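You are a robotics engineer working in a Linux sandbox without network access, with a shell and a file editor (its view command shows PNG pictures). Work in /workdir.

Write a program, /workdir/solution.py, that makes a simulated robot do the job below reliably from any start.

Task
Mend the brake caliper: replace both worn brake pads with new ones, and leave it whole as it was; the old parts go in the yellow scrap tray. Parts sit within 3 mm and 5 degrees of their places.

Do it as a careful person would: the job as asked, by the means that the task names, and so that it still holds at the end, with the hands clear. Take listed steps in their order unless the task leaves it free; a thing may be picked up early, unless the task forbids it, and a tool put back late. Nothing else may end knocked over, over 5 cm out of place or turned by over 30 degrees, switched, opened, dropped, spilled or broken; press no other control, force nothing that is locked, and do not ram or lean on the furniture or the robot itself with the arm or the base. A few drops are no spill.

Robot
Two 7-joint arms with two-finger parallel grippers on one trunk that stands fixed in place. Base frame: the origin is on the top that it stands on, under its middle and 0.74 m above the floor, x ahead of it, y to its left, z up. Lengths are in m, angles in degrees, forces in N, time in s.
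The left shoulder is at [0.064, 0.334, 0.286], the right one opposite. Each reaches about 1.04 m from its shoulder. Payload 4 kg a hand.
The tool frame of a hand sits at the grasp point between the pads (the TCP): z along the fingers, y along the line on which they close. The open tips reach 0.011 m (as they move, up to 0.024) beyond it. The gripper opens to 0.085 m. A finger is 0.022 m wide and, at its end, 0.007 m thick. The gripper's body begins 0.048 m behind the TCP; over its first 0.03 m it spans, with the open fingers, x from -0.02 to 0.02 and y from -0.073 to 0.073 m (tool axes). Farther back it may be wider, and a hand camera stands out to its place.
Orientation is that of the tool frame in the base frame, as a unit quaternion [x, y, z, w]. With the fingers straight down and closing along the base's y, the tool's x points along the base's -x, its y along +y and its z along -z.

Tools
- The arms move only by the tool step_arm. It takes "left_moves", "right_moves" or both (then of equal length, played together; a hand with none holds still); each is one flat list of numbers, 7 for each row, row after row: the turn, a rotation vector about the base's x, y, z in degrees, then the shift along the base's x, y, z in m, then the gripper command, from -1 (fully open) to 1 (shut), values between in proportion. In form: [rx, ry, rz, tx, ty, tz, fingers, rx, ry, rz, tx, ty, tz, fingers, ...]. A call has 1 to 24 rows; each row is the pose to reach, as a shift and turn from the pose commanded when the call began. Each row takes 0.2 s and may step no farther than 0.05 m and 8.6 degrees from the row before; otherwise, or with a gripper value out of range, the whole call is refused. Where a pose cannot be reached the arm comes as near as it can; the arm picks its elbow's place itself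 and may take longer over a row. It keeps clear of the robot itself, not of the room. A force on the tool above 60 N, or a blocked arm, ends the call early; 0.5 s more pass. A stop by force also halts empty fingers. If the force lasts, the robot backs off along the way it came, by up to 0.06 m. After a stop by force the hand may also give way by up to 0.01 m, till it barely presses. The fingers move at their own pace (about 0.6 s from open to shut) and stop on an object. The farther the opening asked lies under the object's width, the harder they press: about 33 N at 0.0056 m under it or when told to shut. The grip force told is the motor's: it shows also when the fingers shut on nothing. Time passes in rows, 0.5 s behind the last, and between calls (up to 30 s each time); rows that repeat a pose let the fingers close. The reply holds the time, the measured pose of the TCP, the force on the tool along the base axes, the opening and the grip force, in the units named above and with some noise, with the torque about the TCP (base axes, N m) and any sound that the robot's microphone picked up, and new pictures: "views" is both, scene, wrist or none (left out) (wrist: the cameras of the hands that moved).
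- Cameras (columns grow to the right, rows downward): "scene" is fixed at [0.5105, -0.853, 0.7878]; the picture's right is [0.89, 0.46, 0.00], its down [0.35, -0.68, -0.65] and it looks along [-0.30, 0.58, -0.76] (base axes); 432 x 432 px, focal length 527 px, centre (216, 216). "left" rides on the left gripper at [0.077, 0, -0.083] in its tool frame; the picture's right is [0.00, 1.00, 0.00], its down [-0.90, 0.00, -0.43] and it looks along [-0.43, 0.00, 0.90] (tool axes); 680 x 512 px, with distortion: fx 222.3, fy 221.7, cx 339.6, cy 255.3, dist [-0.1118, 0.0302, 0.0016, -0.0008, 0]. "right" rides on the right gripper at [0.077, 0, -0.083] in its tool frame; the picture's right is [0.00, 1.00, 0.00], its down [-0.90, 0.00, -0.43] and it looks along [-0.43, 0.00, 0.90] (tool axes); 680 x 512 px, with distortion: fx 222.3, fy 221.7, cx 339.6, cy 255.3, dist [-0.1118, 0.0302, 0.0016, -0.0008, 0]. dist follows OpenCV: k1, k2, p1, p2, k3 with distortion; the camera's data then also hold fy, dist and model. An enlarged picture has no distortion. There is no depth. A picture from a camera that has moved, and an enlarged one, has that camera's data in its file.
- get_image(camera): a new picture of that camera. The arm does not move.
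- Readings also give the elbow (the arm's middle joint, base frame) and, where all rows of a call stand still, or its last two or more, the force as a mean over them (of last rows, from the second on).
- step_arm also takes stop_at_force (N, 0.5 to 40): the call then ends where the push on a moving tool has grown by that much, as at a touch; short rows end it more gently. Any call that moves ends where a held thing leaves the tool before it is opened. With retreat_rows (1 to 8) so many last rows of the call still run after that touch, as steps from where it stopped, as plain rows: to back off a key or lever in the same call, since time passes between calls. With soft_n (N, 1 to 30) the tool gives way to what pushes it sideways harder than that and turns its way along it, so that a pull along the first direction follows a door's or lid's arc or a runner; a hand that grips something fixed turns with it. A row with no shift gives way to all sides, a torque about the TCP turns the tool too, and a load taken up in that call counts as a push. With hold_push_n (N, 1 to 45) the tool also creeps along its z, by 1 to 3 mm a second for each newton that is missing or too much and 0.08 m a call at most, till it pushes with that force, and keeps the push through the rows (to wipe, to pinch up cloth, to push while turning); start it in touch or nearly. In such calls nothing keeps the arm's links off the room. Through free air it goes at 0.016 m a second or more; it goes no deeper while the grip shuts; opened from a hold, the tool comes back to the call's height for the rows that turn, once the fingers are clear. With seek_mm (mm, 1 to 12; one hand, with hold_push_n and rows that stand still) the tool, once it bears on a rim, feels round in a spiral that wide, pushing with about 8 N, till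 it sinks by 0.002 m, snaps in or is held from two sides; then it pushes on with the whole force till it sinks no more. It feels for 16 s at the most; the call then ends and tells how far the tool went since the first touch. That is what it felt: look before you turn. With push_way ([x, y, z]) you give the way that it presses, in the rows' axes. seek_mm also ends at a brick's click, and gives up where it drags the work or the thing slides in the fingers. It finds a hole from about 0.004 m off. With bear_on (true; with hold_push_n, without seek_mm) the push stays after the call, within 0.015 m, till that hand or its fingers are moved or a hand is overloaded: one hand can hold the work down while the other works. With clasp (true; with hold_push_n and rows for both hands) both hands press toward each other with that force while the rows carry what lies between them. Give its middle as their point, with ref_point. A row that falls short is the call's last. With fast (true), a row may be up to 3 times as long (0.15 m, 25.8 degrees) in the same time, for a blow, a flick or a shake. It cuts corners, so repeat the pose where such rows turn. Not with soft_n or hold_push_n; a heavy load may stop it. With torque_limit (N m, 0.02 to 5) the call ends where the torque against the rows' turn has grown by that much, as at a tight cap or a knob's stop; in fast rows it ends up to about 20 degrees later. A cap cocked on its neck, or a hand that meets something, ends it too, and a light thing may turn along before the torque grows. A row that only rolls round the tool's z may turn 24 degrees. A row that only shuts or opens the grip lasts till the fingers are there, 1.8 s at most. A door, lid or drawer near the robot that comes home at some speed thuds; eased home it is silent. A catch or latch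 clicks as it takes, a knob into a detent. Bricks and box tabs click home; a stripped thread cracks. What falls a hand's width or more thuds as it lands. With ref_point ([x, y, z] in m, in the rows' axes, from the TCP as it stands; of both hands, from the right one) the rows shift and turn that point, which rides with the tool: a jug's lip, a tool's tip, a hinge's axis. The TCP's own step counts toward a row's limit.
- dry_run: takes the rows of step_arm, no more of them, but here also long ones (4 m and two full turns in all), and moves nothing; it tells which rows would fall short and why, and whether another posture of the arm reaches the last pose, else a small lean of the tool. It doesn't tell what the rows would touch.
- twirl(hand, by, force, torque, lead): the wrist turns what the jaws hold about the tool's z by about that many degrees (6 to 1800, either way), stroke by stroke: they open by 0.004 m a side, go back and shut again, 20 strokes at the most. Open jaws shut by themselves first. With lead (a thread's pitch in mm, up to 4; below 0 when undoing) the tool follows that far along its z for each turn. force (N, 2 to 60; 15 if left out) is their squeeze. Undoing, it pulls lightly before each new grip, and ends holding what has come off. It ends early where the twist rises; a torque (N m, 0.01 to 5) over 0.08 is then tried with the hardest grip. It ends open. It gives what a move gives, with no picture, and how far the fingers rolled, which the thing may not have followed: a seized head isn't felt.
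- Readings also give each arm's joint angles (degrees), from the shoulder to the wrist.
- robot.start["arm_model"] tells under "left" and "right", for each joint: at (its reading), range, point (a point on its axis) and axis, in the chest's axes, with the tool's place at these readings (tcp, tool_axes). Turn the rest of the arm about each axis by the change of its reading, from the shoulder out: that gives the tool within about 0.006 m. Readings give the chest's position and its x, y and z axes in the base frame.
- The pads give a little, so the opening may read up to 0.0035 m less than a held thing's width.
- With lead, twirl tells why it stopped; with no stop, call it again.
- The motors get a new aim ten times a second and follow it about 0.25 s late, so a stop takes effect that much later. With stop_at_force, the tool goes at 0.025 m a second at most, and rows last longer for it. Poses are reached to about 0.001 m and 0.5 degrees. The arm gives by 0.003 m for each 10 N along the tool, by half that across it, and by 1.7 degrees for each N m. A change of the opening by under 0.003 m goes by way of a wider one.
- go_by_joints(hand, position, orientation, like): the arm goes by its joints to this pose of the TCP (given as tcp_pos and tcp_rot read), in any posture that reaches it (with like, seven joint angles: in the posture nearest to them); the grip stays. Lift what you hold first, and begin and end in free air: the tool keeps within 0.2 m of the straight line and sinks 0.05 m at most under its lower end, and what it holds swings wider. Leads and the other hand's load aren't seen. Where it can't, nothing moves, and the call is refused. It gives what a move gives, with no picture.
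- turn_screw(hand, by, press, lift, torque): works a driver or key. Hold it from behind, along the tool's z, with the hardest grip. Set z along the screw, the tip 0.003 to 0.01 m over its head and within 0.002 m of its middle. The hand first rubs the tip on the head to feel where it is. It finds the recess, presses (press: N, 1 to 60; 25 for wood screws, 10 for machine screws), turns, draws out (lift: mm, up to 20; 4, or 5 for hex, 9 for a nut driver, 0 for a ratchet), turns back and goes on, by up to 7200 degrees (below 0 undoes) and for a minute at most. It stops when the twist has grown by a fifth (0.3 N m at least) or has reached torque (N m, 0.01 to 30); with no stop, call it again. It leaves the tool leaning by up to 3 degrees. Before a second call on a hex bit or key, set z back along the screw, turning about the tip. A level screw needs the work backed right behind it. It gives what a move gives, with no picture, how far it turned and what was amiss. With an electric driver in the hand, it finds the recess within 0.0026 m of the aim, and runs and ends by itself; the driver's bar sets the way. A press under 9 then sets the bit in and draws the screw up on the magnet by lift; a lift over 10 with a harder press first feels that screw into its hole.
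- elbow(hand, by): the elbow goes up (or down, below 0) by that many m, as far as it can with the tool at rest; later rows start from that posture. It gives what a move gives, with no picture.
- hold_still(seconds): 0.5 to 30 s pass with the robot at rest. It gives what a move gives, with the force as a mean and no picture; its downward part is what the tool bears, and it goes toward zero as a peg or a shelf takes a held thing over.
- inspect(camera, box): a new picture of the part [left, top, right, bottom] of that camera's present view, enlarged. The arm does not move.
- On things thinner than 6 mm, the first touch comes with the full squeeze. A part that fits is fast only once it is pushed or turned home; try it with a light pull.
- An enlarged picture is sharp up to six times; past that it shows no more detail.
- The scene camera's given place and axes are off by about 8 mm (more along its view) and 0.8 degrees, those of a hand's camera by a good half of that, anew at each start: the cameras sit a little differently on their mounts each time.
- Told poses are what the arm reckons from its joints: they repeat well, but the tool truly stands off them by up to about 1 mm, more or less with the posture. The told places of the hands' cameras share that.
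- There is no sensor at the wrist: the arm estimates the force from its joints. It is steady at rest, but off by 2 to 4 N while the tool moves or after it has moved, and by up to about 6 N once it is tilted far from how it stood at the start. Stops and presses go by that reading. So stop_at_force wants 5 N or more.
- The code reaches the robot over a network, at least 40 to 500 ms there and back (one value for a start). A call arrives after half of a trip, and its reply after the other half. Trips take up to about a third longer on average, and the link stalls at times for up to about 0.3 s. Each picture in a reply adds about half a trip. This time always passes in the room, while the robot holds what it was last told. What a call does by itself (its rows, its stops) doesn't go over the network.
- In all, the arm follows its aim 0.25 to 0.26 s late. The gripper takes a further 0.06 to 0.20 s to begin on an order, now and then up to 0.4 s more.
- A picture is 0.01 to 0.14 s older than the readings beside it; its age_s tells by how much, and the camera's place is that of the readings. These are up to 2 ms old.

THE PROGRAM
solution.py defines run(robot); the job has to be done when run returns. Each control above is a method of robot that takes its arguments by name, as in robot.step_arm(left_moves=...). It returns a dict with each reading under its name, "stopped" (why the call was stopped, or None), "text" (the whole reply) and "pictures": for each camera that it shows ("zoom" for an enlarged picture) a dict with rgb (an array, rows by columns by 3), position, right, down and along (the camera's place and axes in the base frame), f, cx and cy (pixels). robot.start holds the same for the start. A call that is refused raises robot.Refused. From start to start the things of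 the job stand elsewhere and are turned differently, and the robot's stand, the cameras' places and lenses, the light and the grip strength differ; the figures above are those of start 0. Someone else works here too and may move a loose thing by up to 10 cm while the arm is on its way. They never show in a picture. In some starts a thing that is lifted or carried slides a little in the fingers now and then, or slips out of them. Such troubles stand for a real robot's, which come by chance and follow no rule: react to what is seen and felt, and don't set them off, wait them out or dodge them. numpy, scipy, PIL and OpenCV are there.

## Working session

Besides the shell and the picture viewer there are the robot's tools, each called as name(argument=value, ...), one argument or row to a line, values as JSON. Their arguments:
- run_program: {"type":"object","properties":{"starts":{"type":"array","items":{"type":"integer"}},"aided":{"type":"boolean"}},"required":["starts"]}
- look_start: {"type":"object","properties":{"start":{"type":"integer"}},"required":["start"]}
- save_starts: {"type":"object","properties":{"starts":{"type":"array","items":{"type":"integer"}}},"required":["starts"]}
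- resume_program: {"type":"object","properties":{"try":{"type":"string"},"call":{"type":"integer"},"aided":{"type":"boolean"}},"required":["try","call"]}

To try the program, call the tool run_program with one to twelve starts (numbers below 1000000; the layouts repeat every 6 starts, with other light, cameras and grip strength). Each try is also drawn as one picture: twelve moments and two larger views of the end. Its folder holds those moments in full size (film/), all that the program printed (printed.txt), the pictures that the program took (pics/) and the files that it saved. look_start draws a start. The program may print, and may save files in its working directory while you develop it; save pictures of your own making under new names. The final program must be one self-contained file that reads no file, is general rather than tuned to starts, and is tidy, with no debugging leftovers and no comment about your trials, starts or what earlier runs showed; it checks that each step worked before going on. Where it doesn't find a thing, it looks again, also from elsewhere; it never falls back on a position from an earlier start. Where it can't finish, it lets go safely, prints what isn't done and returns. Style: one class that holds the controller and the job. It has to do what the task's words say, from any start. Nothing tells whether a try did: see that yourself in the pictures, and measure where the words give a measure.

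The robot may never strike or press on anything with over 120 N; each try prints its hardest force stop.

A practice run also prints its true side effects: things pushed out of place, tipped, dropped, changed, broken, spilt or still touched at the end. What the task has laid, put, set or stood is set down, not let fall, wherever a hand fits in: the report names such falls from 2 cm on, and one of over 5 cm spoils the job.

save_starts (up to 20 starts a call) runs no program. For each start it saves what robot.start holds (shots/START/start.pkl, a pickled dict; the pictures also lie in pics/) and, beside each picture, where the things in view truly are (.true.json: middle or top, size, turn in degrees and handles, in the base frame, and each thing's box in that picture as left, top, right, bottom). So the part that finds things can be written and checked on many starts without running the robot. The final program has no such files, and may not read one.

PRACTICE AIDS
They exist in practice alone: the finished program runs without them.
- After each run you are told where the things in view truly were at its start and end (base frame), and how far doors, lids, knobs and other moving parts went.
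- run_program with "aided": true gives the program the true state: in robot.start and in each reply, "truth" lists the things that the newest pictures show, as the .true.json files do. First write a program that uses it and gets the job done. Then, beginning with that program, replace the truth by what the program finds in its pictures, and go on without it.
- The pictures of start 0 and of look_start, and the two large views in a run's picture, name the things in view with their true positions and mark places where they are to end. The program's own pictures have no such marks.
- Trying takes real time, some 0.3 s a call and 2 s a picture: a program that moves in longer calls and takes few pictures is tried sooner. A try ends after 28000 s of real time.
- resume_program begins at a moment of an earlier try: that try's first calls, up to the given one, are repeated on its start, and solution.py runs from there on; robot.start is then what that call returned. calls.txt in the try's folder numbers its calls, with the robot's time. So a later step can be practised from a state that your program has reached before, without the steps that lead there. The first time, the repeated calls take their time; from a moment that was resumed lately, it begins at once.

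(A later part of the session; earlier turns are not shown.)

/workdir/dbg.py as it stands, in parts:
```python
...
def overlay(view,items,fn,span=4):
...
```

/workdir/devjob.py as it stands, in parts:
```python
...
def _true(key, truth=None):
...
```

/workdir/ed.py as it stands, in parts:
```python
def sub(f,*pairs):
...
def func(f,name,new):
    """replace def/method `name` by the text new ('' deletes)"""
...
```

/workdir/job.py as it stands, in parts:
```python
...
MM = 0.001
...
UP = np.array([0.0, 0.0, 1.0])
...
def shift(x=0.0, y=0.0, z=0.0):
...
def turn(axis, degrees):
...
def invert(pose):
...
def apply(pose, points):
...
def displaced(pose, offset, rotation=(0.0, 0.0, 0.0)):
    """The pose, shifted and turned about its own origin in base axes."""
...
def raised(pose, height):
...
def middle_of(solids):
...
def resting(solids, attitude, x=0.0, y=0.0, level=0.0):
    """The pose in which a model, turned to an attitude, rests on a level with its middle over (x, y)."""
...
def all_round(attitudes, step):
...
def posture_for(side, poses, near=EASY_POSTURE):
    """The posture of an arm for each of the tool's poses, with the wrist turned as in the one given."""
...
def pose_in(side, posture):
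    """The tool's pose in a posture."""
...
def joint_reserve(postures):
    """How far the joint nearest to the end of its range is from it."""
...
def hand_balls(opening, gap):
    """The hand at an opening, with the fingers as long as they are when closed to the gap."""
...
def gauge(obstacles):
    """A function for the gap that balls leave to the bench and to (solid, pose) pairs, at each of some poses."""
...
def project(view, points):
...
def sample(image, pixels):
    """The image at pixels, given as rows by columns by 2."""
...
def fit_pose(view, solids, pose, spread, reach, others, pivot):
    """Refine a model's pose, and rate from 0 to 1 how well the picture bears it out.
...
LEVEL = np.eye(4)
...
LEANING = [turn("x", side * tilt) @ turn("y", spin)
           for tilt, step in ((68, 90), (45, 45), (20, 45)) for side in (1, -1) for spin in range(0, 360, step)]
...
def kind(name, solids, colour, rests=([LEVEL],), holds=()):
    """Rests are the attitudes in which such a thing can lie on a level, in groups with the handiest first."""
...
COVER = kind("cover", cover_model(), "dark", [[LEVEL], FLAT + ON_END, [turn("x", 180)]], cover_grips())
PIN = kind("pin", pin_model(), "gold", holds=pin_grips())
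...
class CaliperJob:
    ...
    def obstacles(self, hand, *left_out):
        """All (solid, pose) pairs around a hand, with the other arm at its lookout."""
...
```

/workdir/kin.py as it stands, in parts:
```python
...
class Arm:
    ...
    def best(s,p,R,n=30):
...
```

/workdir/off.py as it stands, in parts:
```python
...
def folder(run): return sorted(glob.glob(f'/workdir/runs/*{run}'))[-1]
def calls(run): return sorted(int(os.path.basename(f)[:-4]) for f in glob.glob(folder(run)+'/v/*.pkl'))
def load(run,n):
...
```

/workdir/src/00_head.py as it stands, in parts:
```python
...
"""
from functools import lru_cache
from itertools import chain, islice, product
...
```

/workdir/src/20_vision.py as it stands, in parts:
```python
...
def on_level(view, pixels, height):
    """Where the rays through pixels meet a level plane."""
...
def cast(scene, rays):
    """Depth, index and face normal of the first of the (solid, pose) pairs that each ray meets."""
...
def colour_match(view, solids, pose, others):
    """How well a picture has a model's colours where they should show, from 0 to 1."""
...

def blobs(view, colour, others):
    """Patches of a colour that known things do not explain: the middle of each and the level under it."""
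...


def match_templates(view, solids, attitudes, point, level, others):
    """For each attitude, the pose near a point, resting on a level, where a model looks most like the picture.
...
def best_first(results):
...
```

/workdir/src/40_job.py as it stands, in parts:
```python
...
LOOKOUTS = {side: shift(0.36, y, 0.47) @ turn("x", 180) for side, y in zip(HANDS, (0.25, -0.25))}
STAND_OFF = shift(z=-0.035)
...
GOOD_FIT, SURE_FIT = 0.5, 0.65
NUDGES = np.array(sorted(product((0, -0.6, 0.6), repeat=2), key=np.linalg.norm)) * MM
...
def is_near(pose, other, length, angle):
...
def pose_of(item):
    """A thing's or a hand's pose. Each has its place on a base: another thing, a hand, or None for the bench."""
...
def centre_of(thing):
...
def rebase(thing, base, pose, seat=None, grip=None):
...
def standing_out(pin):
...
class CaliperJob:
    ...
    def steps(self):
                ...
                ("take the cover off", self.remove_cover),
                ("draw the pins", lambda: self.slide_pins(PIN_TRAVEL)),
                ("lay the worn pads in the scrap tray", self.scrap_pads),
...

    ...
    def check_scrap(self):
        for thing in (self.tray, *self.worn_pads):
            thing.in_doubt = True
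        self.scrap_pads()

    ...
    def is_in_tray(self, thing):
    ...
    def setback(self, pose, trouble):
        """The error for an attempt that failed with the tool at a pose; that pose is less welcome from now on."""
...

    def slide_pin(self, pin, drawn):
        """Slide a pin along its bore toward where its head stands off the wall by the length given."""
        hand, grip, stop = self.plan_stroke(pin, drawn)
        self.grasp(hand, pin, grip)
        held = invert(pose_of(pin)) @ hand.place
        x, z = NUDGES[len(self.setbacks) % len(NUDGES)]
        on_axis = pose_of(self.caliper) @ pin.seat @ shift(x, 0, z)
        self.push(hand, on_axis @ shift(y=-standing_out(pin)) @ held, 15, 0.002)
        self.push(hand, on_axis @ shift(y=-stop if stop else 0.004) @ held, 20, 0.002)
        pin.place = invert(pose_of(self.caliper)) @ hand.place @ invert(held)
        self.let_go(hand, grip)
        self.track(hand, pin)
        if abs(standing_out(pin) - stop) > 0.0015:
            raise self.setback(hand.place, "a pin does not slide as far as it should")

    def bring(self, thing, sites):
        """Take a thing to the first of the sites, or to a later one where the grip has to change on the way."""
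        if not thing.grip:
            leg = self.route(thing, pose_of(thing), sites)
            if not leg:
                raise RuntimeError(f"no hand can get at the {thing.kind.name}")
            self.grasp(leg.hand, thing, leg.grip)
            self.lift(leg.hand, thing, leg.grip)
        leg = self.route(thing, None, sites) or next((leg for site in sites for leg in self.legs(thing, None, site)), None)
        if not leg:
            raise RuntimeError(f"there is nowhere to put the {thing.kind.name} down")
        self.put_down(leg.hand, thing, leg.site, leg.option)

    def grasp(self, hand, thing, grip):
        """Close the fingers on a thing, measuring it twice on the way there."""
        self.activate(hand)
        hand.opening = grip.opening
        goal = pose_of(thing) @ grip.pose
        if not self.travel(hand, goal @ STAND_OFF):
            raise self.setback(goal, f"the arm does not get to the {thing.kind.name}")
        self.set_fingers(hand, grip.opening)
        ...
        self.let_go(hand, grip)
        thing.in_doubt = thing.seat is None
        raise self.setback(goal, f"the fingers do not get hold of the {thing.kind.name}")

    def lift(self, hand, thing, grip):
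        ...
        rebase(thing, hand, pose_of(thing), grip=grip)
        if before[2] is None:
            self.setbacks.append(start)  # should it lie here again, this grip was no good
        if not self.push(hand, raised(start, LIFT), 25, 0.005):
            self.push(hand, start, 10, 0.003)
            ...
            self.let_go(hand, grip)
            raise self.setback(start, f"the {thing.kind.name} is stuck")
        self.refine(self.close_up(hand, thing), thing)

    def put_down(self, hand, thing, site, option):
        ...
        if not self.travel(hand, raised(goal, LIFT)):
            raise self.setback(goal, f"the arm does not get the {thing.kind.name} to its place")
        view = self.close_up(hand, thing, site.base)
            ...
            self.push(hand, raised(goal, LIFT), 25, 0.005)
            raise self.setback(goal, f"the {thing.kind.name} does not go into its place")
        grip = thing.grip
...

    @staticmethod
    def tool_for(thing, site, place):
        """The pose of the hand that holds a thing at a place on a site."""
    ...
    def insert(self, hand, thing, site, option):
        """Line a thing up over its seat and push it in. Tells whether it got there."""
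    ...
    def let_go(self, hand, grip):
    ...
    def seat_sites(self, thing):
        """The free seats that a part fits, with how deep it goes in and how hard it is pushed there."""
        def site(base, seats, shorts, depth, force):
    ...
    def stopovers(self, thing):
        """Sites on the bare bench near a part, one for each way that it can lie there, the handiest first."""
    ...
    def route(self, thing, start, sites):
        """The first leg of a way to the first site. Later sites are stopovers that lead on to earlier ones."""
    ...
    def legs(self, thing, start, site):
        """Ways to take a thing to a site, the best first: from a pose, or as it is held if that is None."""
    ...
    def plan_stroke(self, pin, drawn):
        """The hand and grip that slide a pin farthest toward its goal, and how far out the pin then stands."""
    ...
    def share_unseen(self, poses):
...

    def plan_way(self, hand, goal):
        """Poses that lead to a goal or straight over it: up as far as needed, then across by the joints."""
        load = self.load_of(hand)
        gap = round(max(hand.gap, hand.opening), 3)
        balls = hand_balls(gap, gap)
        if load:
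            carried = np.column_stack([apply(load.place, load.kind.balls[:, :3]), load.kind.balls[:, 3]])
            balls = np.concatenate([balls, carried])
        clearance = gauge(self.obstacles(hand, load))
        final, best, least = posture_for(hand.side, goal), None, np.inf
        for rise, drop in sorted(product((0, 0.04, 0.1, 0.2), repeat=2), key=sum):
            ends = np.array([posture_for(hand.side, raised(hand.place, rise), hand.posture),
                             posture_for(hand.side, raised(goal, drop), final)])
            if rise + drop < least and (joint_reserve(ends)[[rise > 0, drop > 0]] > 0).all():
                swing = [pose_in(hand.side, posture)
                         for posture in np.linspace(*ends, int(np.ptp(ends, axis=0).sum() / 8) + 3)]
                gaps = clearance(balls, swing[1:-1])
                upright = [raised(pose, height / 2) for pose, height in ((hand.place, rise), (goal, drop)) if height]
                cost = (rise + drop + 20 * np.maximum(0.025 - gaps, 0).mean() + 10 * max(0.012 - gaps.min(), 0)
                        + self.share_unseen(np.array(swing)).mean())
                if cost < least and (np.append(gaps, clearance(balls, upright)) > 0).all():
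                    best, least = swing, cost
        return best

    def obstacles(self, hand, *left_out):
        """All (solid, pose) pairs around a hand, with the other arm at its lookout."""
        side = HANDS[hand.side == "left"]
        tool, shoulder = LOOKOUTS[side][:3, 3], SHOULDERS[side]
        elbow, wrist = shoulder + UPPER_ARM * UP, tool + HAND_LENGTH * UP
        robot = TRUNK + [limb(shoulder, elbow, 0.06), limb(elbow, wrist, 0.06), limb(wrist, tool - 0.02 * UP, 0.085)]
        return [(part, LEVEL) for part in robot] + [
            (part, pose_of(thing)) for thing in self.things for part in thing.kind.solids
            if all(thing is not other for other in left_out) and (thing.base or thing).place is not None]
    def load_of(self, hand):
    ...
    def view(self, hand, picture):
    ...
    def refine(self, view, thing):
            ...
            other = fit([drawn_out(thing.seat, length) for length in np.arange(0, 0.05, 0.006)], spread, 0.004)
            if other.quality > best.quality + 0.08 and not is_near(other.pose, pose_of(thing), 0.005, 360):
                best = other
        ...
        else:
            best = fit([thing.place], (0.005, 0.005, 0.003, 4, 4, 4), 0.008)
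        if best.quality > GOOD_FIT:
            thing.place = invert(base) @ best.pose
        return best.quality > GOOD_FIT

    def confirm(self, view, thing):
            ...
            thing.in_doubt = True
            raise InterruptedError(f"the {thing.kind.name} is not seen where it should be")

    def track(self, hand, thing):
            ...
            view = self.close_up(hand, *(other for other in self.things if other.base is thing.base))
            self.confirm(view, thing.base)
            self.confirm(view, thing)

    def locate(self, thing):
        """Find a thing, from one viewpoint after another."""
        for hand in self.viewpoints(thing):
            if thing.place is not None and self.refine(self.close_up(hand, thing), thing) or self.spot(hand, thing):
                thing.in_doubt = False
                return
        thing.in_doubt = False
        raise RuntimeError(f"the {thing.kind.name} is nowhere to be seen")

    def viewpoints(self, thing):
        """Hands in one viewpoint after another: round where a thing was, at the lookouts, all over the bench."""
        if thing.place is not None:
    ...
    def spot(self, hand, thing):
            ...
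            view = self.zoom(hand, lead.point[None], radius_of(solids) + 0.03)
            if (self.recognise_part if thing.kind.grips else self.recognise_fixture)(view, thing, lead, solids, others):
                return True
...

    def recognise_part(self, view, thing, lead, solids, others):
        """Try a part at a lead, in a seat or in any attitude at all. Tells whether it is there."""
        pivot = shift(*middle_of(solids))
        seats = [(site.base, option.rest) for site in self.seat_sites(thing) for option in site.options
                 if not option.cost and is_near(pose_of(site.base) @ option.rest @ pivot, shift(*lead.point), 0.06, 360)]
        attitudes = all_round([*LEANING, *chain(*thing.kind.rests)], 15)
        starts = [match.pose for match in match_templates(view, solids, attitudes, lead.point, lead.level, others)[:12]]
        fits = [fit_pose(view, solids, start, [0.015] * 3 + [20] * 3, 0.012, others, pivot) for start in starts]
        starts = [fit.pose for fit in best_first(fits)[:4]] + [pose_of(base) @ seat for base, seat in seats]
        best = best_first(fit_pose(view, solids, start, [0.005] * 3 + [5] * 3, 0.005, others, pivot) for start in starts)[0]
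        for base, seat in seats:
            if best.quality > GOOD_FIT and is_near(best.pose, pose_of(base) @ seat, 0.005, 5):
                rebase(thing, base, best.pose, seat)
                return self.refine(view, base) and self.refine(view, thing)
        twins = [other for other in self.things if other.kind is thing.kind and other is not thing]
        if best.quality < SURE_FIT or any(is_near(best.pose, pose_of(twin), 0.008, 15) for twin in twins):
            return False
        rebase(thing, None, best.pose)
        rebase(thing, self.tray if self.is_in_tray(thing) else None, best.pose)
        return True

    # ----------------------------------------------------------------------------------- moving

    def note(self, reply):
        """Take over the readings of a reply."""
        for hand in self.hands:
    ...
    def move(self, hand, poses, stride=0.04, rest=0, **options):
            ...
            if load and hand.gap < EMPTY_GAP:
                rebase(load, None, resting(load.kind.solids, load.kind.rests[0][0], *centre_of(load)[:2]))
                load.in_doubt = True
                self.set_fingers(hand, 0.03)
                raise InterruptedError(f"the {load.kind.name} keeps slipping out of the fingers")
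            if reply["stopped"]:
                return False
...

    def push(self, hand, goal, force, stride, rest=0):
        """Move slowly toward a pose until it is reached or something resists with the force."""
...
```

```bash
cd /workdir && cat > tmp/a.py <<'E'
from off import *
import re
FLIP=shift(z=0.02)@turn('x',180)
def prof(v,P):
    if apply(invert(P),v.pose[:3,3])[2]>0.01: P=P@FLIP
    ins=np.arange(0,6.1,0.5)[:,None]; t=np.linspace(-.7,.7,8)
    sides=[np.stack(np.broadcast_arrays(*xy,0),-1) for s in (1,-1) for xy in ((39.5*t,s*(18-ins)),(s*(39.5-ins),18*t))]
    pts=np.array(sides)*MM
    b=sample(v.rgb,project(v,apply(P,pts))[None]).mean(-1).reshape(4,len(ins),8).mean(2)
    e=apply(invert(P),v.pose[:3,3])
    return b,-e[2]/np.linalg.norm(e),np.linalg.norm(e)
def ratio(b): return b[:,5:10].min(1)/b[:,2:5].max(1)
piv=shift(z=.01)
for run,n in [('017_start102',k) for k in (86,89,92,95)]+[('016_start102',k) for k in calls('016_start102')]:
    j,h,v,d=load(run,n); o=j.obstacles(h,j.cover)
    P=shift(.161,-.137,0)@turn('z',30) if '017' in run else shift(.12,-.161,.0395)@turn('z',30)@turn('y',90)@shift(z=-.01)
    r=fit_pose(v,COVER.solids,P,[.005]*3+[5]*3,.008,o,piv); b,c,L=prof(v,r.pose); print(run,n,f'q={r.quality:.2f} cos={c:.2f} L={L:.2f}',ratio(b)*100)
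    if n in (86,95): print((b*100).round())
for run in ('015_start8','015_start7','015_start102','015_start103','015_start105','015_start10','015_start11'):
    ns=[int(m[1]) for m in re.finditer(r'#(\d+) (refine cover ok|found cover)',open(folder(run)+'/log.txt').read())]
    for n in ns:
        j,h,v,d=load(run,n); o=j.obstacles(h,j.cover)
        if j.cover.grip: continue
        t=[t for t in d['truth'] if 'cover' in t['name']]
        if not t or t[0]['tilt']>5: continue
        P=shift(*t[0]['centre'])@turn('z',t[0]['yaw'])@shift(z=-.01)
        r=fit_pose(v,COVER.solids,P,[.005]*3+[5]*3,.008,o,piv); b,c,L=prof(v,r.pose); print(run,n,f'q={r.quality:.2f} cos={c:.2f} L={L:.2f}',ratio(b)*100)
E
python3 - < tmp/a.py
```

```text
017_start102 86 q=0.80 cos=1.00 L=0.24 [24.8 25.6 47.  50.6]
[[39. 30. 43. 37. 27. 21. 18. 17. 13. 11. 11. 11. 12.]
 [36. 22. 28. 36. 30. 24. 19. 16. 12.  9.  9.  8.  8.]
 [18. 20. 25. 33. 43. 35. 27. 22. 20. 20. 30. 37. 34.]
 [27. 22. 22. 24. 25. 22. 20. 19. 14. 13. 13. 13. 12.]]
017_start102 89 q=0.91 cos=0.84 L=0.24 [38.5 64.6 65.6 49.5]
017_start102 92 q=0.67 cos=0.84 L=0.24 [28.  22.8 68.5 29.5]
017_start102 95 q=0.87 cos=0.88 L=0.24 [42.4 42.9 64.2 63.2]
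[[25. 34. 39. 29. 22. 24. 18. 17. 16. 17. 17. 17. 17.]
 [20. 20. 23. 24. 25. 23. 20. 15. 12. 11. 10.  9.  8.]
 [31. 32. 28. 23. 29. 40. 37. 25. 20. 19. 18. 17. 17.]
 [17. 20. 21. 22. 20. 22. 14. 14. 14. 15. 15. 15. 15.]]
016_start102 80 q=0.89 cos=0.20 L=0.20 [65.4 94.8 96.2 97.6]
016_start102 83 q=0.86 cos=0.17 L=0.21 [56.8 98.  64.7 64. ]
016_start102 87 q=0.94 cos=0.64 L=0.20 [77.2 57.1 97.3 94.3]
016_start102 91 q=0.95 cos=0.57 L=0.20 [97.7 64.6 65.  95.3]
016_start102 95 q=0.84 cos=0.33 L=0.21 [ 58.7  87.8 101.8  97.2]
[[50. 51. 50. 42. 33. 30. 30. 30. 30. 30. 30. 29. 29.]
 [31. 31. 30. 29. 28. 27. 27. 27. 27. 27. 27. 27. 27.]
 [19. 20. 20. 21. 22. 23. 24. 25. 24. 24. 24. 24. 24.]
 [30. 29. 27. 27. 27. 28. 27. 27. 27. 27. 27. 27. 27.]]
016_start102 100 q=0.97 cos=0.07 L=0.21 [101.3  95.3  94.8 101.9]
016_start102 103 q=0.93 cos=0.24 L=0.25 [75.6 80.2 99.5 98.6]
015_start8 25 q=0.98 cos=0.46 L=0.15 [104.8 101.8 100.9  52.2]
015_start8 27 q=0.73 cos=0.41 L=0.14 [103.  101.9 104.9  58.5]
015_start8 42 q=0.70 cos=0.84 L=0.24 [ 88.2  99.9 103.9  79.1]
015_start8 206 q=0.75 cos=0.49 L=0.15 [ 84.  101.3 104.6 101.7]
015_start8 208 q=0.89 cos=0.43 L=0.14 [ 86.7 102.1 101.8 114.9]
015_start8 223 q=0.98 cos=0.46 L=0.15 [105.2 103.2 102.   48.5]
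015_start7 25 q=0.99 cos=0.51 L=0.15 [86.5 93.5 98.8 38.9]
015_start7 27 q=1.00 cos=0.46 L=0.14 [ 83.9 102.7  97.9  40.2]
015_start7 42 q=0.91 cos=0.96 L=0.23 [102.7  99.6 101.   96. ]
015_start102 25 q=0.99 cos=0.44 L=0.16 [ 90.2 101.2 101.   57.4]
015_start102 27 q=0.73 cos=0.40 L=0.15 [ 94.5  99.9 101.3  55. ]
015_start102 39 q=0.70 cos=0.90 L=0.25 [101.6  96.2 101.1  99.8]
015_start102 44 q=0.95 cos=0.51 L=0.16 [ 90.4 101.5  98.   59.1]
015_start102 46 q=0.97 cos=0.41 L=0.15 [85.7 96.2 98.2 70. ]
015_start102 55 q=0.87 cos=0.97 L=0.24 [ 90.7  97.7 100.7 101.4]
015_start102 58 q=1.00 cos=0.43 L=0.16 [87.7 95.9 96.9 62.8]
015_start102 60 q=0.94 cos=0.34 L=0.15 [ 84.3 103.1  92.6  70.3]
015_start103 25 q=0.95 cos=0.54 L=0.14 [85.3 95.  99.3 32.2]
015_start103 27 q=0.99 cos=0.52 L=0.13 [83.6 92.3 97.9 57.2]
015_start103 93 q=0.83 cos=0.96 L=0.24 [108.3 105.   99.8 106.1]
015_start105 25 q=0.92 cos=0.74 L=0.16 [87.  70.6 98.8 86.4]
015_start105 27 q=0.81 cos=0.70 L=0.14 [ 92.4  61.8 101.6  91.3]
015_start105 59 q=0.85 cos=1.00 L=0.24 [ 85.3  99.3 102.5  98.4]
015_start10 25 q=0.96 cos=0.47 L=0.15 [ 82.6 100.8  99.7  38.2]
015_start10 27 q=0.98 cos=0.42 L=0.14 [ 85.8  94.8 100.   39.2]
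015_start10 42 q=0.74 cos=0.83 L=0.24 [ 86.2  99.2 104.6  69.8]
015_start11 28 q=0.95 cos=0.46 L=0.16 [ 84.4  98.9 100.   38.3]
015_start11 30 q=0.98 cos=0.41 L=0.15 [83.4 94.7 98.5 42.4]
015_start11 43 q=0.92 cos=0.98 L=0.24 [111.7 100.6  99.5  94.7]
```

```bash
cd /workdir && python3 - <<'E'
import sys; sys.path.insert(0,'/workdir')
from ed import *
J='src/40_job.py'
sub('src/00_head.py',"from functools import lru_cache","from contextlib import contextmanager\nfrom functools import lru_cache")
sub('src/20_vision.py','''def blobs(view''','''def open_side_known(view, pose):
    """The cover's pose, turned over if need be so that its open side is where the picture shows it.

    That side has a dark hollow inside a lighter rim all round. None if neither broad side shows.
    """
    poses = [pose, pose @ shift(z=0.02) @ turn("x", 180)]
    facing, averted = sorted(poses, key=lambda each: apply(invert(each), view.pose[:3, 3])[2])
    eye = apply(invert(facing), view.pose[:3, 3])
    if -eye[2] < 0.2 * np.linalg.norm(eye):
        return None
    inset, along = np.meshgrid(np.arange(1, 5, 0.5), np.linspace(-0.7, 0.7, 8))
    rims = np.array([np.dstack([x, y, 0 * x]) for s in (1, -1)
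                     for x, y in ((39.5 * along, s * (18 - inset)), (s * (39.5 - inset), 18 * along))])
    light = sample(view.rgb, project(view, apply(facing, rims * MM))[None]).reshape(rims.shape).mean(axis=(1, 3))
    dimming = np.sort(light[:, 3:].min(axis=1) / (light[:, :3].max(axis=1) + 1e-6))
    return facing if dimming[2:].mean() < 0.83 else averted


def blobs(view''')
func(J,'setback','''
    @contextmanager
    def trying(self, pose):
        """Should what follows go wrong, this pose of the tool is less welcome from then on."""
        self.setbacks.append(pose)
        yield
        self.setbacks.pop()
''')
func(J,'slide_pin','''
    def slide_pin(self, pin, drawn):
        """Slide a pin along its bore toward where its head stands off the wall by the length given."""
        hand, grip, stop = self.plan_stroke(pin, drawn)
        x, z = NUDGES[len(self.setbacks) % len(NUDGES)]
        with self.trying(pose_of(pin) @ grip.pose):
            self.grasp(hand, pin, grip)
            held = invert(pose_of(pin)) @ hand.place
            on_axis = pose_of(self.caliper) @ pin.seat @ shift(x, 0, z)
            self.push(hand, on_axis @ shift(y=-standing_out(pin)) @ held, 15, 0.002)
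            self.push(hand, on_axis @ shift(y=-stop if stop else 0.004) @ held, 20, 0.002)
            pin.place = invert(pose_of(self.caliper)) @ hand.place @ invert(held)
            self.let_go(hand, grip)
            self.track(hand, pin)
            if abs(standing_out(pin) - stop) > 0.0015:
                raise InterruptedError("a pin does not slide as far as it should")
''')
func(J,'bring','''
    def bring(self, thing, sites):
        """Take a thing to the first of the sites, or to a later one where the grip has to change on the way."""
        if not thing.grip:
            leg = self.route(thing, pose_of(thing), sites)
            if not leg:
                thing.in_doubt = True
                raise InterruptedError(f"no hand can get at the {thing.kind.name}")
            with self.trying(pose_of(thing) @ leg.grip.pose):
                self.grasp(leg.hand, thing, leg.grip)
                self.lift(leg.hand, thing, leg.grip)
        leg = self.route(thing, None, sites) or next((leg for site in sites for leg in self.legs(thing, None, site)), None)
        if not leg:
            raise RuntimeError(f"there is nowhere to put the {thing.kind.name} down")
        with self.trying(self.tool_for(thing, leg.site, leg.option.place)):
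            self.put_down(leg.hand, thing, leg.site, leg.option)
''')
sub(J,'''raise self.setback(goal, f"the arm does not get to the''','''raise InterruptedError(f"the arm does not get to the''',
'''        goal = pose_of(thing) @ grip.pose
        if not self.travel(hand, goal @ STAND_OFF):''','''        if not self.travel(hand, pose_of(thing) @ grip.pose @ STAND_OFF):''',
'''        thing.in_doubt = thing.seat is None
        raise self.setback(goal, f''','''        thing.in_doubt = True
        raise InterruptedError(f''',
'''        if before[2] is None:
            self.setbacks.append(start)  # should it lie here again, this grip was no good
''','',
'raise self.setback(start, f','raise InterruptedError(f',
'raise self.setback(goal, f"the arm does not get the','raise InterruptedError(f"the arm does not get the',
'raise self.setback(goal, f"the {thing.kind.name} does not go','raise InterruptedError(f"the {thing.kind.name} does not go',
'''            self.confirm(view, thing.base)
            self.confirm(view, thing)
''','''            self.confirm(view, thing.base)
            if thing.kind is PIN:  # the caliper may hide it, but also tells where it is
                thing.in_doubt = not self.refine(view, thing)
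            else:
                self.confirm(view, thing)
''',
'if other.quality > best.quality + 0.08 and not','if other.quality > max(best.quality + 0.08, SURE_FIT) and not',
'''            best = fit([thing.place], (0.005, 0.005, 0.003, 4, 4, 4), 0.008)
''','''            best = settled(view, solids, fit([thing.place], (0.005, 0.005, 0.005, 4, 4, 4), 0.008), others)
''')
E
grep -n "setback" src/40_job.py
```

```text
60:        self.setbacks = []
100:        self.setbacks, trouble = [], "the attempts lead nowhere"
110:            except InterruptedError as setback:
111:                trouble = setback
159:        self.setbacks.append(pose)
161:        self.setbacks.pop()
166:        x, z = NUDGES[len(self.setbacks) % len(NUDGES)]
387:        setbacks = sum((np.abs(poses - pose) < (0.2, 0.2, 0.2, 0.012)).all(axis=(-2, -1)) for pose in self.setbacks)
388:        cost = (tilt / 40) ** 2 + 4 / (np.abs(reserve) + 2) + 5 * reach + 6 * self.share_unseen(poses) + setbacks
389:        return np.where((reserve > 0) & (tilt < 80) & (setbacks < 3), cost, np.inf)
```

```bash
cd /workdir && python3 - <<'E'
import sys; sys.path.insert(0,'/workdir')
from ed import *
J='src/40_job.py'
sub('src/20_vision.py','''def open_side_known(view''','''def settled(view, solids, fit, others):
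    """A loose part's fit, laid flat on what is under it if the picture bears that out about as well."""
    middle = apply(fit.pose, middle_of(solids))
    from_above = invert(shift(*middle + 0.015 * UP) @ turn("x", 180))
    level = max(middle[2] + 0.015 - cast([(part, from_above @ at) for part, at in others], UP[None])[0][0], 0)
    upright = max([*fit.pose[:3, :3].T, *-fit.pose[:3, :3].T], key=lambda axis: axis[2])
    attitude = displaced(fit.pose, 0, Rotation.align_vectors([UP], [upright])[0].as_rotvec(degrees=True))
    height = apply(resting(solids, attitude, level=level), middle_of(solids))[2]
    middle = on_level(view, project(view, middle), height)[0]
    pose = resting(solids, attitude, *middle[:2], level)
    flat = fit_pose(view, solids, pose, (0.005, 0.005, 0.001, 0, 0, 4), 0.005, others, invert(pose) @ shift(*middle))
    flat.pose = resting(solids, flat.pose, *apply(flat.pose, middle_of(solids))[:2], level)
    return flat if upright[2] > 0.97 and flat.quality > fit.quality - 0.07 else fit


def open_side_known(view''')
func(J,'recognise_part','''
    def recognise_part(self, view, thing, lead, solids, others):
        """Try a part at a lead, in a seat or in any attitude at all. Tells whether it is there."""
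        pivot = shift(*middle_of(solids))
        seats = [(site.base, option.rest) for site in self.seat_sites(thing) for option in site.options
                 if not option.cost and is_near(pose_of(site.base) @ option.rest @ pivot, shift(*lead.point), 0.06, 360)]
        attitudes = all_round([*LEANING, *chain(*thing.kind.rests)], 15)
        starts = [match.pose for match in match_templates(view, solids, attitudes, lead.point, lead.level, others)[:12]]
        fits = [fit_pose(view, solids, start, [0.015] * 3 + [20] * 3, 0.012, others, pivot) for start in starts]
        starts = [fit.pose for fit in best_first(fits)[:4]] + [pose_of(base) @ seat for base, seat in seats]
        best = best_first(fit_pose(view, solids, start, [0.005] * 3 + [5] * 3, 0.005, others, pivot) for start in starts)[0]
        pose = open_side_known(view, best.pose) if thing is self.cover else best.pose
        if pose is None or best.quality < GOOD_FIT:
            return False
        for base, seat in seats:
            if is_near(pose, pose_of(base) @ seat, 0.005, 5):
                rebase(thing, base, pose, seat)
                return self.refine(view, base) and self.refine(view, thing)
        twins = [other for other in self.things if other.kind is thing.kind and other is not thing]
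        if best.quality < SURE_FIT or any(is_near(pose, pose_of(twin), 0.008, 15) for twin in twins):
            return False
        rebase(thing, None, pose)
        rebase(thing, self.tray if self.is_in_tray(thing) else None, pose)
        return self.refine(view, thing)
''')
func(J,'recognise_fixture','''
    def recognise_fixture(self, view, thing, lead, solids, others):
        """Try a thing that stands on the bench at a lead. Tells whether it is there."""
        matches = match_templates(view, solids, all_round([LEVEL], 15), lead.point, 0, others)[:3]
        fits = [fit_pose(view, solids, match.pose @ turn("z", yaw), (0.02, 0.02, 0.003, 0.5, 0.5, 10), 0.02, others, LEVEL)
                for match, yaw in product(matches, (0, 180))]
        best = max(fits, key=lambda fit: fit.quality * colour_match(view, solids, fit.pose, others) ** 1.5)
        if best.quality < GOOD_FIT:
            return False
        thing.place = best.pose
        return self.refine(view, thing)
''')
func(J,'plan_way','''
    def plan_way(self, hand, goal):
        """Poses that lead to a goal or straight over it: up as far as needed, then across by the joints.

        To pass the other arm, the shoulder may turn ahead of the other joints or after them.
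        """
        load = self.load_of(hand)
        gap = round(max(hand.gap, hand.opening), 3)
        balls = hand_balls(gap, gap)
        if load:
            carried = np.column_stack([apply(load.place, load.kind.balls[:, :3]), load.kind.balls[:, 3]])
            balls = np.concatenate([balls, carried])
        clearance = gauge(self.obstacles(hand, load))
        final, best, least = posture_for(hand.side, goal), None, np.inf
        tightest = min(clearance(balls, [hand.place])[0] - MM, 0)
        heights = (0, 0.04, 0.1, 0.2)
        for rise, drop, lead in sorted(product(heights, heights, (0, 0.3, -0.3)), key=lambda each: np.abs(each).sum()):
            ends = np.array([posture_for(hand.side, raised(hand.place, rise), hand.posture),
                             posture_for(hand.side, raised(goal, drop), final)])
            cost = rise + drop + abs(lead)
            if cost < least and (joint_reserve(ends)[[rise > 0, drop > 0]] > 0).all():
                shares = np.linspace([0] * 6, 1, int(np.ptp(ends, axis=0).sum() / 8) + 3)
                shares += lead * np.sin(np.pi * shares) * (1, -1, -1, -1, -1, -1)
                swing = [pose_in(hand.side, posture) for posture in ends[0] + shares * (ends[1] - ends[0])]
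                gaps = clearance(balls, swing[1:-1])
                upright = [raised(pose, height / 2) for pose, height in ((hand.place, rise), (goal, drop)) if height]
                cost += (20 * np.maximum(0.025 - gaps, 0).mean() + 10 * max(0.012 - gaps.min(), 0) + (gaps.min() < 0)
                         + self.share_unseen(np.array(swing)).mean())
                if cost < least and (np.append(gaps, clearance(balls, upright)) > tightest).all():
                    best, least = swing, cost
        return best
''')
sub(J,'''                thing.in_doubt = True
                raise InterruptedError(f"no hand can get at''','''                thing.in_doubt = True
                self.setbacks.append(self.active.place)
                raise InterruptedError(f"no hand can get at''')
E
python3 build.py; cat > tmp/a.py <<'E'
from off import *
j,h,v,d=load('017_start102',95)
t=time.time(); w=j.plan_way(h,LOOKOUTS['left']); print(w and [six(p)[:3] for p in w[::3]],time.time()-t)
j,h,v,d=load('015_start102',76)
c=j.cover; j.refine(v,c);print(six(c.place))
leg=j.route(c,pose_of(c),j.stopovers(c)); hand=leg.hand
goal=pose_of(c)@leg.grip.pose@STAND_OFF
t=time.time();w=j.plan_way(hand,goal); print(w and [six(p)[:3] for p in w[::3]],time.time()-t)
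for run,n,name,pt,lv in (('015_start102',39,'cover',(.14,-.2,.01),0),('015_start102',55,'cover',(.14,-.2,.01),0),('017_start102',86,'cover',(.16,-.137,.01),0),('017_start102',92,'cover',(.16,-.137,.01),0),('017_start102',95,'cover',(.16,-.137,.01),0),('016_start102',87,'cover',(.12,-.16,.04),0),('015_start105',106,'worn pad',(.216,.059,.01),0)):
    j,h,v,d=load(run,n); th=[t for t in j.things if t.kind.name==name and t.seat is None][0]
    r=j.recognise_part(v,th,Record(point=np.array(pt),level=lv),th.kind.solids,j.obstacles(h,th)); print(run,n,r,centre_of(th)*1e3,pose_of(th)[:3,2]*100)
E
python3 - < tmp/a.py
```

```text
[array([ 201.5, -159. ,  184. ]), array([ 195.1, -140.8,  260.4]), array([ 191. , -111.1,  325.7]), array([193.5, -73.8, 377. ]), array([204.5, -33.3, 414. ]), array([224.2,   8.1, 438.8]), array([251.5,  50.5, 454.2]), array([283.9,  96. , 463. ]), array([317.5, 147.6, 467.5]), array([346.4, 206.8, 469.4])] 0.12489080429077148
[ 128.3 -155.8   39.5  110.6   29.4 -110.6]
[array([ 222. , -112.7,  177. ]), array([ 188.7, -123.5,  176.5]), array([ 155.3, -131.6,  175.8]), array([ 122.6, -137.1,  174.7]), array([  91.4, -140.1,  173.1]), array([  62.4, -141. ,  170.7]), array([  36.2, -140.1,  167.5]), array([  13.5, -138.1,  163.3]), array([  -5.3, -135.5,  158.2]), array([ -19.8, -132.8,  152. ]), array([ -29.7, -130.7,  144.9]), array([ -34.9, -129.4,  136.9]), array([ -35.3, -129.5,  128.4]), array([ -31. , -131.2,  119.5]), array([ -22.3, -134.5,  110.6]), array([  -9.6, -139.5,  102.1]), array([   6.4, -146. ,   94.5]), array([  25.1, -153.7,   88.1]), array([  45.2, -162.2,   83.2]), array([  65.8, -171.2,   79.9]), array([  85.8, -180.2,   78.5])] 1.059164047241211
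015_start102 39 True [ 139.8 -201.8   10. ] [ -0.   0. 100.]
015_start102 55 True [ 140.5 -198.5   10. ] [  0.   0. 100.]
017_start102 86 True [ 160.8 -136.7   10. ] [   0.    0. -100.]
017_start102 92 True [ 161.8 -137.2   10. ] [  -0.    0. -100.]
017_start102 95 True [ 162.1 -135.8   10. ] [   0.    0. -100.]
016_start102 87 True [ 119.2 -161.1   39.5] [87.2 48.9  0. ]
015_start105 106 True [214.6  57.4  -2.6] [-23.4  97.2   2.6]
```

```bash
cd /workdir && cat > tmp/a.py <<'E'
from off import *
import devjob
for n in calls('015_start105'):
    j,h,v,d=load('015_start105',n)
    if n>55: print(n,devjob._true('cover',d['truth']),centre_of(j.cover)*1e3,six(pose_of(j.cover))[3:])
j,h,v,d=load('015_start105',106); th=j.worn_pads[0] if j.worn_pads[0].seat is None else j.worn_pads[1]
j.recognise_part(v,th,Record(point=np.array((.216,.059,.01)),level=0),th.kind.solids,j.obstacles(h,th))
fp=devjob.fit_pose
def f(*a):
    r=fp(*a); print(six(a[2]),six(r.pose),r.quality); overlay(v,[(a[1],r.pose,a[5]),(COVER.solids,pose_of(j.cover),[])],'tmp/m.png'); return r
devjob.fit_pose=f; j.refine(v,th); print(h.side,j.active.side,six(h.place))
E
python3 - < tmp/a.py
```

```text
59 (221 100 10 y150 t0) [220. 100.  10.] [  0.   0. -30.]
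63 (221 100 10 y150 t0) [221.  100.2   9.9] [ -0.4  -0.3 -30.1]
65 (221 100 10 y150 t0) [221.  100.2   9.9] [ -0.4  -0.3 -30.1]
72 (221 100 10 y150 t0) [221.  100.2   9.9] [ -0.4  -0.3 -30.1]
77 (221 100 10 y150 t0) [221.  100.2   9.9] [ -0.4  -0.3 -30.1]
79 (221 100 10 y150 t0) [221.  100.2   9.9] [ -0.4  -0.3 -30.1]
86 (221 100 10 y150 t0) [221.  100.2   9.9] [ -0.4  -0.3 -30.1]
91 (221 100 10 y150 t0) [221.  100.2   9.9] [ -0.4  -0.3 -30.1]
93 (221 100 10 y150 t0) [221.  100.2   9.9] [ -0.4  -0.3 -30.1]
97 (221 100 10 y150 t0) [221.  100.2   9.9] [ -0.4  -0.3 -30.1]
104 (233 115 10 y154 t0) [221.  100.2   9.9] [ -0.4  -0.3 -30.1]
105 (233 115 10 y154 t0) [221.  100.2   9.9] [ -0.4  -0.3 -30.1]
106 (233 115 10 y154 t0) [221.  100.2   9.9] [ -0.4  -0.3 -30.1]
[221.6  28.3  -3.8 -88.4  -8.3  12.9] [221.6  28.3  -3.9 -88.4  -8.3  12.9] 0.8926668045604267
[222.6  30.5   2.  -89.5 -10.6  10.6] [222.9  30.1   1.1 -89.5 -11.2  11.2] 0.8108503984000217
left left [198.6 229.9 168.3 148.6 -85.4 -19.7]
```

View /workdir/tmp/m.png

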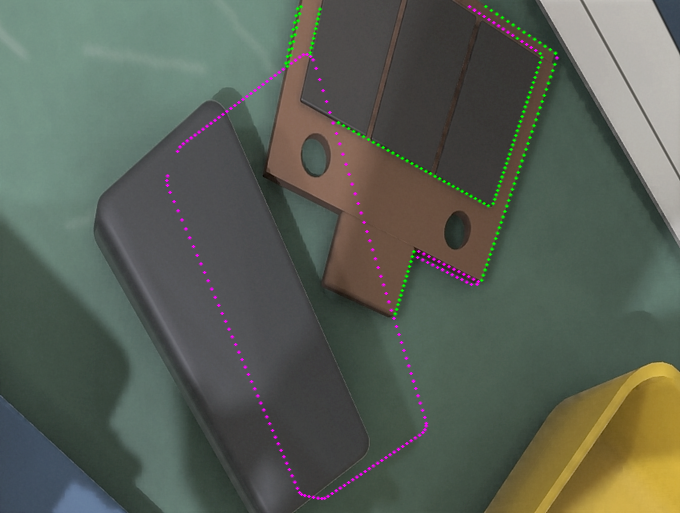

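```bash
cd /workdir && python3 - <<'E'
import sys; sys.path.insert(0,'/workdir')
from ed import *
J='src/40_job.py'
func('src/20_vision.py','settled','''
def settled(view, solids, fit, others):
    """A loose part's fit, laid flat on what is under it unless the picture shows that it lies higher or aslant."""
    middle = apply(fit.pose, middle_of(solids))
    from_above = invert(shift(*middle + 0.015 * UP) @ turn("x", 180))
    level = max(middle[2] + 0.015 - cast([(part, from_above @ at) for part, at in others], UP[None])[0][0], 0)
    upright = max([*fit.pose[:3, :3].T, *-fit.pose[:3, :3].T], key=lambda axis: axis[2])
    attitude = displaced(fit.pose, 0, Rotation.align_vectors([UP], [upright])[0].as_rotvec(degrees=True))
    height = apply(resting(solids, attitude, level=level), middle_of(solids))[2]
    pivot = shift(*on_level(view, project(view, middle), height)[0])
    pose = resting(solids, attitude, *pivot[:2, 3], level)
    flat = fit_pose(view, solids, pose, (0.005, 0.005, 0.001, 0, 0, 4), 0.005, others, invert(pose) @ pivot)
    flat.pose = resting(solids, flat.pose, *apply(flat.pose, middle_of(solids))[:2], level)
    needed = fit.quality - 0.07 if middle[2] > height else GOOD_FIT
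    return flat if upright[2] > 0.97 and flat.quality > needed else fit
''')
func(J,'locate','''
    def locate(self, thing):
        """Find a thing, from one viewpoint after another."""
        def shows(hand):
            return thing.place is not None and self.refine(self.close_up(hand, thing), thing)

        found = any(shows(hand) or self.spot(hand, thing) and shows(hand) for hand in self.viewpoints(thing))
        thing.in_doubt = False
        if not found:
            raise RuntimeError(f"the {thing.kind.name} is nowhere to be seen")
''')
sub(J,'''        if best.quality < GOOD_FIT:
            return False
        thing.place = best.pose
        return self.refine(view, thing)
''','''        if best.quality > GOOD_FIT:
            thing.place = best.pose
        return best.quality > GOOD_FIT
''','    def recognise_fixture(self, view,','    @staticmethod\n    def recognise_fixture(view,',
'''                return self.refine(view, base) and self.refine(view, thing)
''','''                return self.refine(view, base)
''','''else None, pose)
        return self.refine(view, thing)
''','''else None, pose)
        return True
''',
'''                rebase(load, None, resting(load.kind.solids, load.kind.rests[0][0], *centre_of(load)[:2]))
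                load.in_doubt = True
                self.set_fingers(hand, 0.03)
                raise InterruptedError(f"the {load.kind.name} keeps slipping out of the fingers")
''','''                self.lose(hand, load)
''',
'''    def push(self, hand''','''    def lose(self, hand, load):
        """Give up a load that the fingers have lost. Its fall may have shifted other loose parts as well."""
        rebase(load, None, resting(load.kind.solids, load.kind.rests[0][0], *centre_of(load)[:2]))
        for thing in self.things:
            if thing.kind.grips and thing.base is None and is_near(thing.place, load.place, 0.12, 360):
                thing.in_doubt = True
        self.set_fingers(hand, 0.03)
        raise InterruptedError(f"the {load.kind.name} keeps slipping out of the fingers")

    def push(self, hand''')
E
python3 build.py hook=/workdir/hook_drop.py
```

```text
(no output)
```

run_program(
  starts=[12,13,14,15,16,17],
  aided=true,
)

```text
start 12: the program ran to its end; ended at 434 s after 210 calls; force stops 0; side effects: none; picture: runs/018_start12/film.png
truly, at the start (base frame, m): brake caliper middle [0.228, -0.302, 0.056], turned 95.0 degrees; new brake pad middle [0.249, -0.607, 0.039], turned 80.0 degrees; new brake pad middle [0.16, -0.592, 0.039], turned 80.0 degrees; pad pin middle [0.241, -0.322, 0.098], turned 95.0 degrees; pad pin middle [0.237, -0.28, 0.098], turned 95.0 degrees; dust cover middle [0.228, -0.302, 0.116], turned 95.0 degrees; yellow scrap tray top [0.233, -0.022, 0.004], turned 57.0 degrees; yellow scrap tray middle [0.233, -0.022, 0.02], turned 57.0 degrees; brake pad board middle [0.197, -0.598, 0.016], turned 80.0 degrees
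truly, at the end (base frame, m): brake caliper middle [0.228, -0.302, 0.056], turned 95.0 degrees; new brake pad middle [0.222, -0.302, 0.09], turned 95.0 degrees; new brake pad middle [0.234, -0.301, 0.09], turned -85.0 degrees; pad pin middle [0.241, -0.321, 0.098], turned 95.0 degrees; pad pin middle [0.237, -0.28, 0.098], turned 96.0 degrees; dust cover middle [0.228, -0.302, 0.116], turned 96.0 degrees; worn brake pad middle [0.202, -0.001, 0.007], turned -122.0 degrees; worn brake pad middle [0.263, -0.041, 0.007], turned -124.0 degrees; yellow scrap tray top [0.233, -0.022, 0.004], turned 57.0 degrees

start 13: the program ran to its end; ended at 904 s after 388 calls; force stops 0; side effects: none; picture: runs/018_start13/film.png
truly, at the start (base frame, m): brake caliper middle [0.201, 0.264, 0.056], turned -98.0 degrees; new brake pad middle [0.114, 0.557, 0.039], turned -103.0 degrees; new brake pad middle [0.201, 0.537, 0.039], turned -103.0 degrees; pad pin middle [0.193, 0.286, 0.098], turned -98.0 degrees; pad pin middle [0.187, 0.245, 0.098], turned -98.0 degrees; dust cover middle [0.201, 0.264, 0.116], turned -98.0 degrees; yellow scrap tray top [0.232, 0.002, 0.004], turned -119.0 degrees; brake caliper leaflet middle [0.483, 0.207, 0.133], turned -89.0 degrees; yellow scrap tray middle [0.232, 0.002, 0.02], turned -119.0 degrees; teal t-shirt middle [0.515, 0.892, 0.038], its own corners (two of the hem, then the upper outer ends) [[0.387, 0.941, 0.006], [0.457, 0.784, 0.006], [0.534, 0.811, 0.018], [0.478, 0.945, 0.005]], the middle of its top edge [0.558, 0.81, 0.008], 13% lying open; brake pad board middle [0.165, 0.545, 0.016], turned -103.0 degrees; washing basket middle [0.393, 0.884, 0.043], turned -90.0 degrees
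truly, at the end (base frame, m): brake caliper middle [0.203, 0.261, 0.056], turned -95.0 degrees; new brake pad middle [0.21, 0.261, 0.09], turned -95.0 degrees; new brake pad middle [0.197, 0.261, 0.09], turned 85.0 degrees; pad pin middle [0.194, 0.283, 0.098], turned -96.0 degrees; pad pin middle [0.19, 0.241, 0.098], turned -96.0 degrees; dust cover middle [0.08, 0.139, 0.01], turned -60.0 degrees; worn brake pad middle [0.198, 0.023, 0.007], turned 121.0 degrees; worn brake pad middle [0.265, -0.019, 0.007], turned 121.0 degrees; yellow scrap tray top [0.232, 0.002, 0.004], turned -119.0 degrees; yellow scrap tray middle [0.232, 0.002, 0.02], turned -119.0 degrees; brake caliper leaflet middle [0.483, 0.207, 0.133], turned -89.0 degrees; brake pad board middle [0.165, 0.545, 0.016], turned -103.0 degrees

start 14: the program ran to its end; ended at 330 s after 156 calls; force stops 0; side effects: none; picture: runs/018_start14/film.png
truly, at the start (base frame, m): brake caliper middle [0.207, 0.28, 0.056], turned -66.0 degrees; new brake pad middle [0.12, 0.556, 0.039], turned -90.0 degrees; new brake pad middle [0.21, 0.555, 0.039], turned -90.0 degrees; pad pin middle [0.188, 0.295, 0.098], turned -66.0 degrees; pad pin middle [0.205, 0.257, 0.098], turned -66.0 degrees; dust cover middle [0.207, 0.28, 0.116], turned -66.0 degrees; yellow scrap tray top [0.185, 0.01, 0.004], turned -110.0 degrees; brake caliper leaflet middle [0.472, 0.195, 0.133], turned -103.0 degrees; brake pad board middle [0.173, 0.556, 0.016], turned -90.0 degrees; yellow scrap tray middle [0.185, 0.01, 0.02], turned -110.0 degrees; washing basket middle [0.393, 0.884, 0.043], turned -90.0 degrees
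truly, at the end (base frame, m): brake caliper middle [0.207, 0.28, 0.056], turned -66.0 degrees; new brake pad middle [0.212, 0.283, 0.09], turned -66.0 degrees; new brake pad middle [0.201, 0.278, 0.09], turned 114.0 degrees; pad pin middle [0.151, 0.28, 0.096], turned -70.0 degrees; pad pin middle [0.168, 0.241, 0.096], turned -67.0 degrees; dust cover middle [0.08, 0.198, 0.01], turned -90.0 degrees; worn brake pad middle [0.149, 0.024, 0.007], turned 99.0 degrees; worn brake pad middle [0.224, -0.004, 0.007], turned -50.0 degrees; yellow scrap tray top [0.185, 0.01, 0.004], turned -110.0 degrees; brake caliper leaflet middle [0.472, 0.195, 0.133], turned -103.0 degrees
Stopped, as row 1 steps farther than a row can; nothing moved. Not done: push the pins home; put the cover back on; check the scrap tray.

start 15: the program ran to its end; ended at 401 s after 214 calls; force stops 0; side effects: none; picture: runs/018_start15/film.png
truly, at the start (base frame, m): brake caliper middle [0.32, 0.211, 0.056], turned 169.0 degrees; new brake pad middle [0.559, 0.261, 0.039], turned -171.0 degrees; new brake pad middle [0.572, 0.172, 0.039], turned -171.0 degrees; pad pin middle [0.344, 0.218, 0.098], turned 169.0 degrees; pad pin middle [0.302, 0.226, 0.098], turned 169.0 degrees; dust cover middle [0.32, 0.211, 0.116], turned 169.0 degrees; yellow scrap tray top [0.064, 0.166, 0.004], turned 178.0 degrees; brake caliper leaflet middle [0.319, -0.088, 0.133], turned 174.0 degrees; brake pad board middle [0.567, 0.209, 0.016], turned -171.0 degrees
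truly, at the end (base frame, m): brake caliper middle [0.32, 0.211, 0.056], turned 169.0 degrees; new brake pad middle [0.322, 0.218, 0.09], turned -11.0 degrees; new brake pad middle [0.319, 0.205, 0.09], turned 169.0 degrees; pad pin middle [0.343, 0.218, 0.098], turned 170.0 degrees; pad pin middle [0.302, 0.226, 0.098], turned 169.0 degrees; dust cover middle [0.32, 0.211, 0.116], turned 170.0 degrees; worn brake pad middle [0.067, 0.204, 0.007], turned -123.0 degrees; worn brake pad middle [0.065, 0.126, 0.007], turned -92.0 degrees; yellow scrap tray top [0.063, 0.166, 0.004], turned 178.0 degrees; brake caliper leaflet middle [0.319, -0.088, 0.133], turned 174.0 degrees

start 16: the program ran to its end; ended at 389 s after 216 calls; force stops 0; side effects: none; picture: runs/018_start16/film.png
truly, at the start (base frame, m): brake caliper middle [0.208, -0.311, 0.056], turned 83.0 degrees; new brake pad middle [0.26, -0.584, 0.039], turned 87.0 degrees; new brake pad middle [0.17, -0.579, 0.039], turned 87.0 degrees; pad pin middle [0.216, -0.333, 0.098], turned 83.0 degrees; pad pin middle [0.221, -0.292, 0.098], turned 83.0 degrees; dust cover middle [0.208, -0.311, 0.116], turned 83.0 degrees; yellow scrap tray top [0.206, -0.013, 0.004], turned 84.0 degrees; brake pad board middle [0.207, -0.581, 0.016], turned 87.0 degrees; yellow scrap tray middle [0.206, -0.013, 0.02], turned 84.0 degrees
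truly, at the end (base frame, m): brake caliper middle [0.208, -0.311, 0.056], turned 83.0 degrees; new brake pad middle [0.201, -0.31, 0.09], turned 83.0 degrees; new brake pad middle [0.214, -0.311, 0.09], turned -97.0 degrees; pad pin middle [0.216, -0.333, 0.098], turned 84.0 degrees; pad pin middle [0.221, -0.291, 0.098], turned 83.0 degrees; dust cover middle [0.208, -0.311, 0.116], turned 83.0 degrees; worn brake pad middle [0.168, -0.009, 0.007], turned -96.0 degrees; worn brake pad middle [0.246, -0.016, 0.007], turned -126.0 degrees; yellow scrap tray top [0.206, -0.013, 0.004], turned 84.0 degrees

start 17: the program ran to its end; ended at 479 s after 247 calls; force stops 0; side effects: none; picture: runs/018_start17/film.png
truly, at the start (base frame, m): brake caliper middle [0.204, 0.25, 0.056], turned -98.0 degrees; new brake pad middle [0.111, 0.536, 0.039], turned -86.0 degrees; new brake pad middle [0.201, 0.542, 0.039], turned -86.0 degrees; pad pin middle [0.196, 0.273, 0.098], turned -98.0 degrees; pad pin middle [0.19, 0.231, 0.098], turned -98.0 degrees; dust cover middle [0.204, 0.25, 0.116], turned -98.0 degrees; yellow scrap tray top [0.195, -0.015, 0.004], turned -88.0 degrees; brake caliper leaflet middle [0.462, 0.219, 0.133], turned -87.0 degrees; yellow scrap tray middle [0.195, -0.015, 0.02], turned -88.0 degrees
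truly, at the end (base frame, m): brake caliper middle [0.204, 0.25, 0.056], turned -98.0 degrees; new brake pad middle [0.197, 0.251, 0.09], turned 82.0 degrees; pad pin middle [0.196, 0.273, 0.098], turned -98.0 degrees; pad pin middle [0.19, 0.231, 0.098], turned -98.0 degrees; dust cover middle [0.204, 0.25, 0.116], turned -98.0 degrees; worn brake pad middle [0.157, -0.017, 0.007], turned 92.0 degrees; worn brake pad middle [0.236, -0.014, 0.007], turned 122.0 degrees; yellow scrap tray top [0.195, -0.015, 0.004], turned -88.0 degrees; brake caliper leaflet middle [0.462, 0.219, 0.133], turned -87.0 degrees
```

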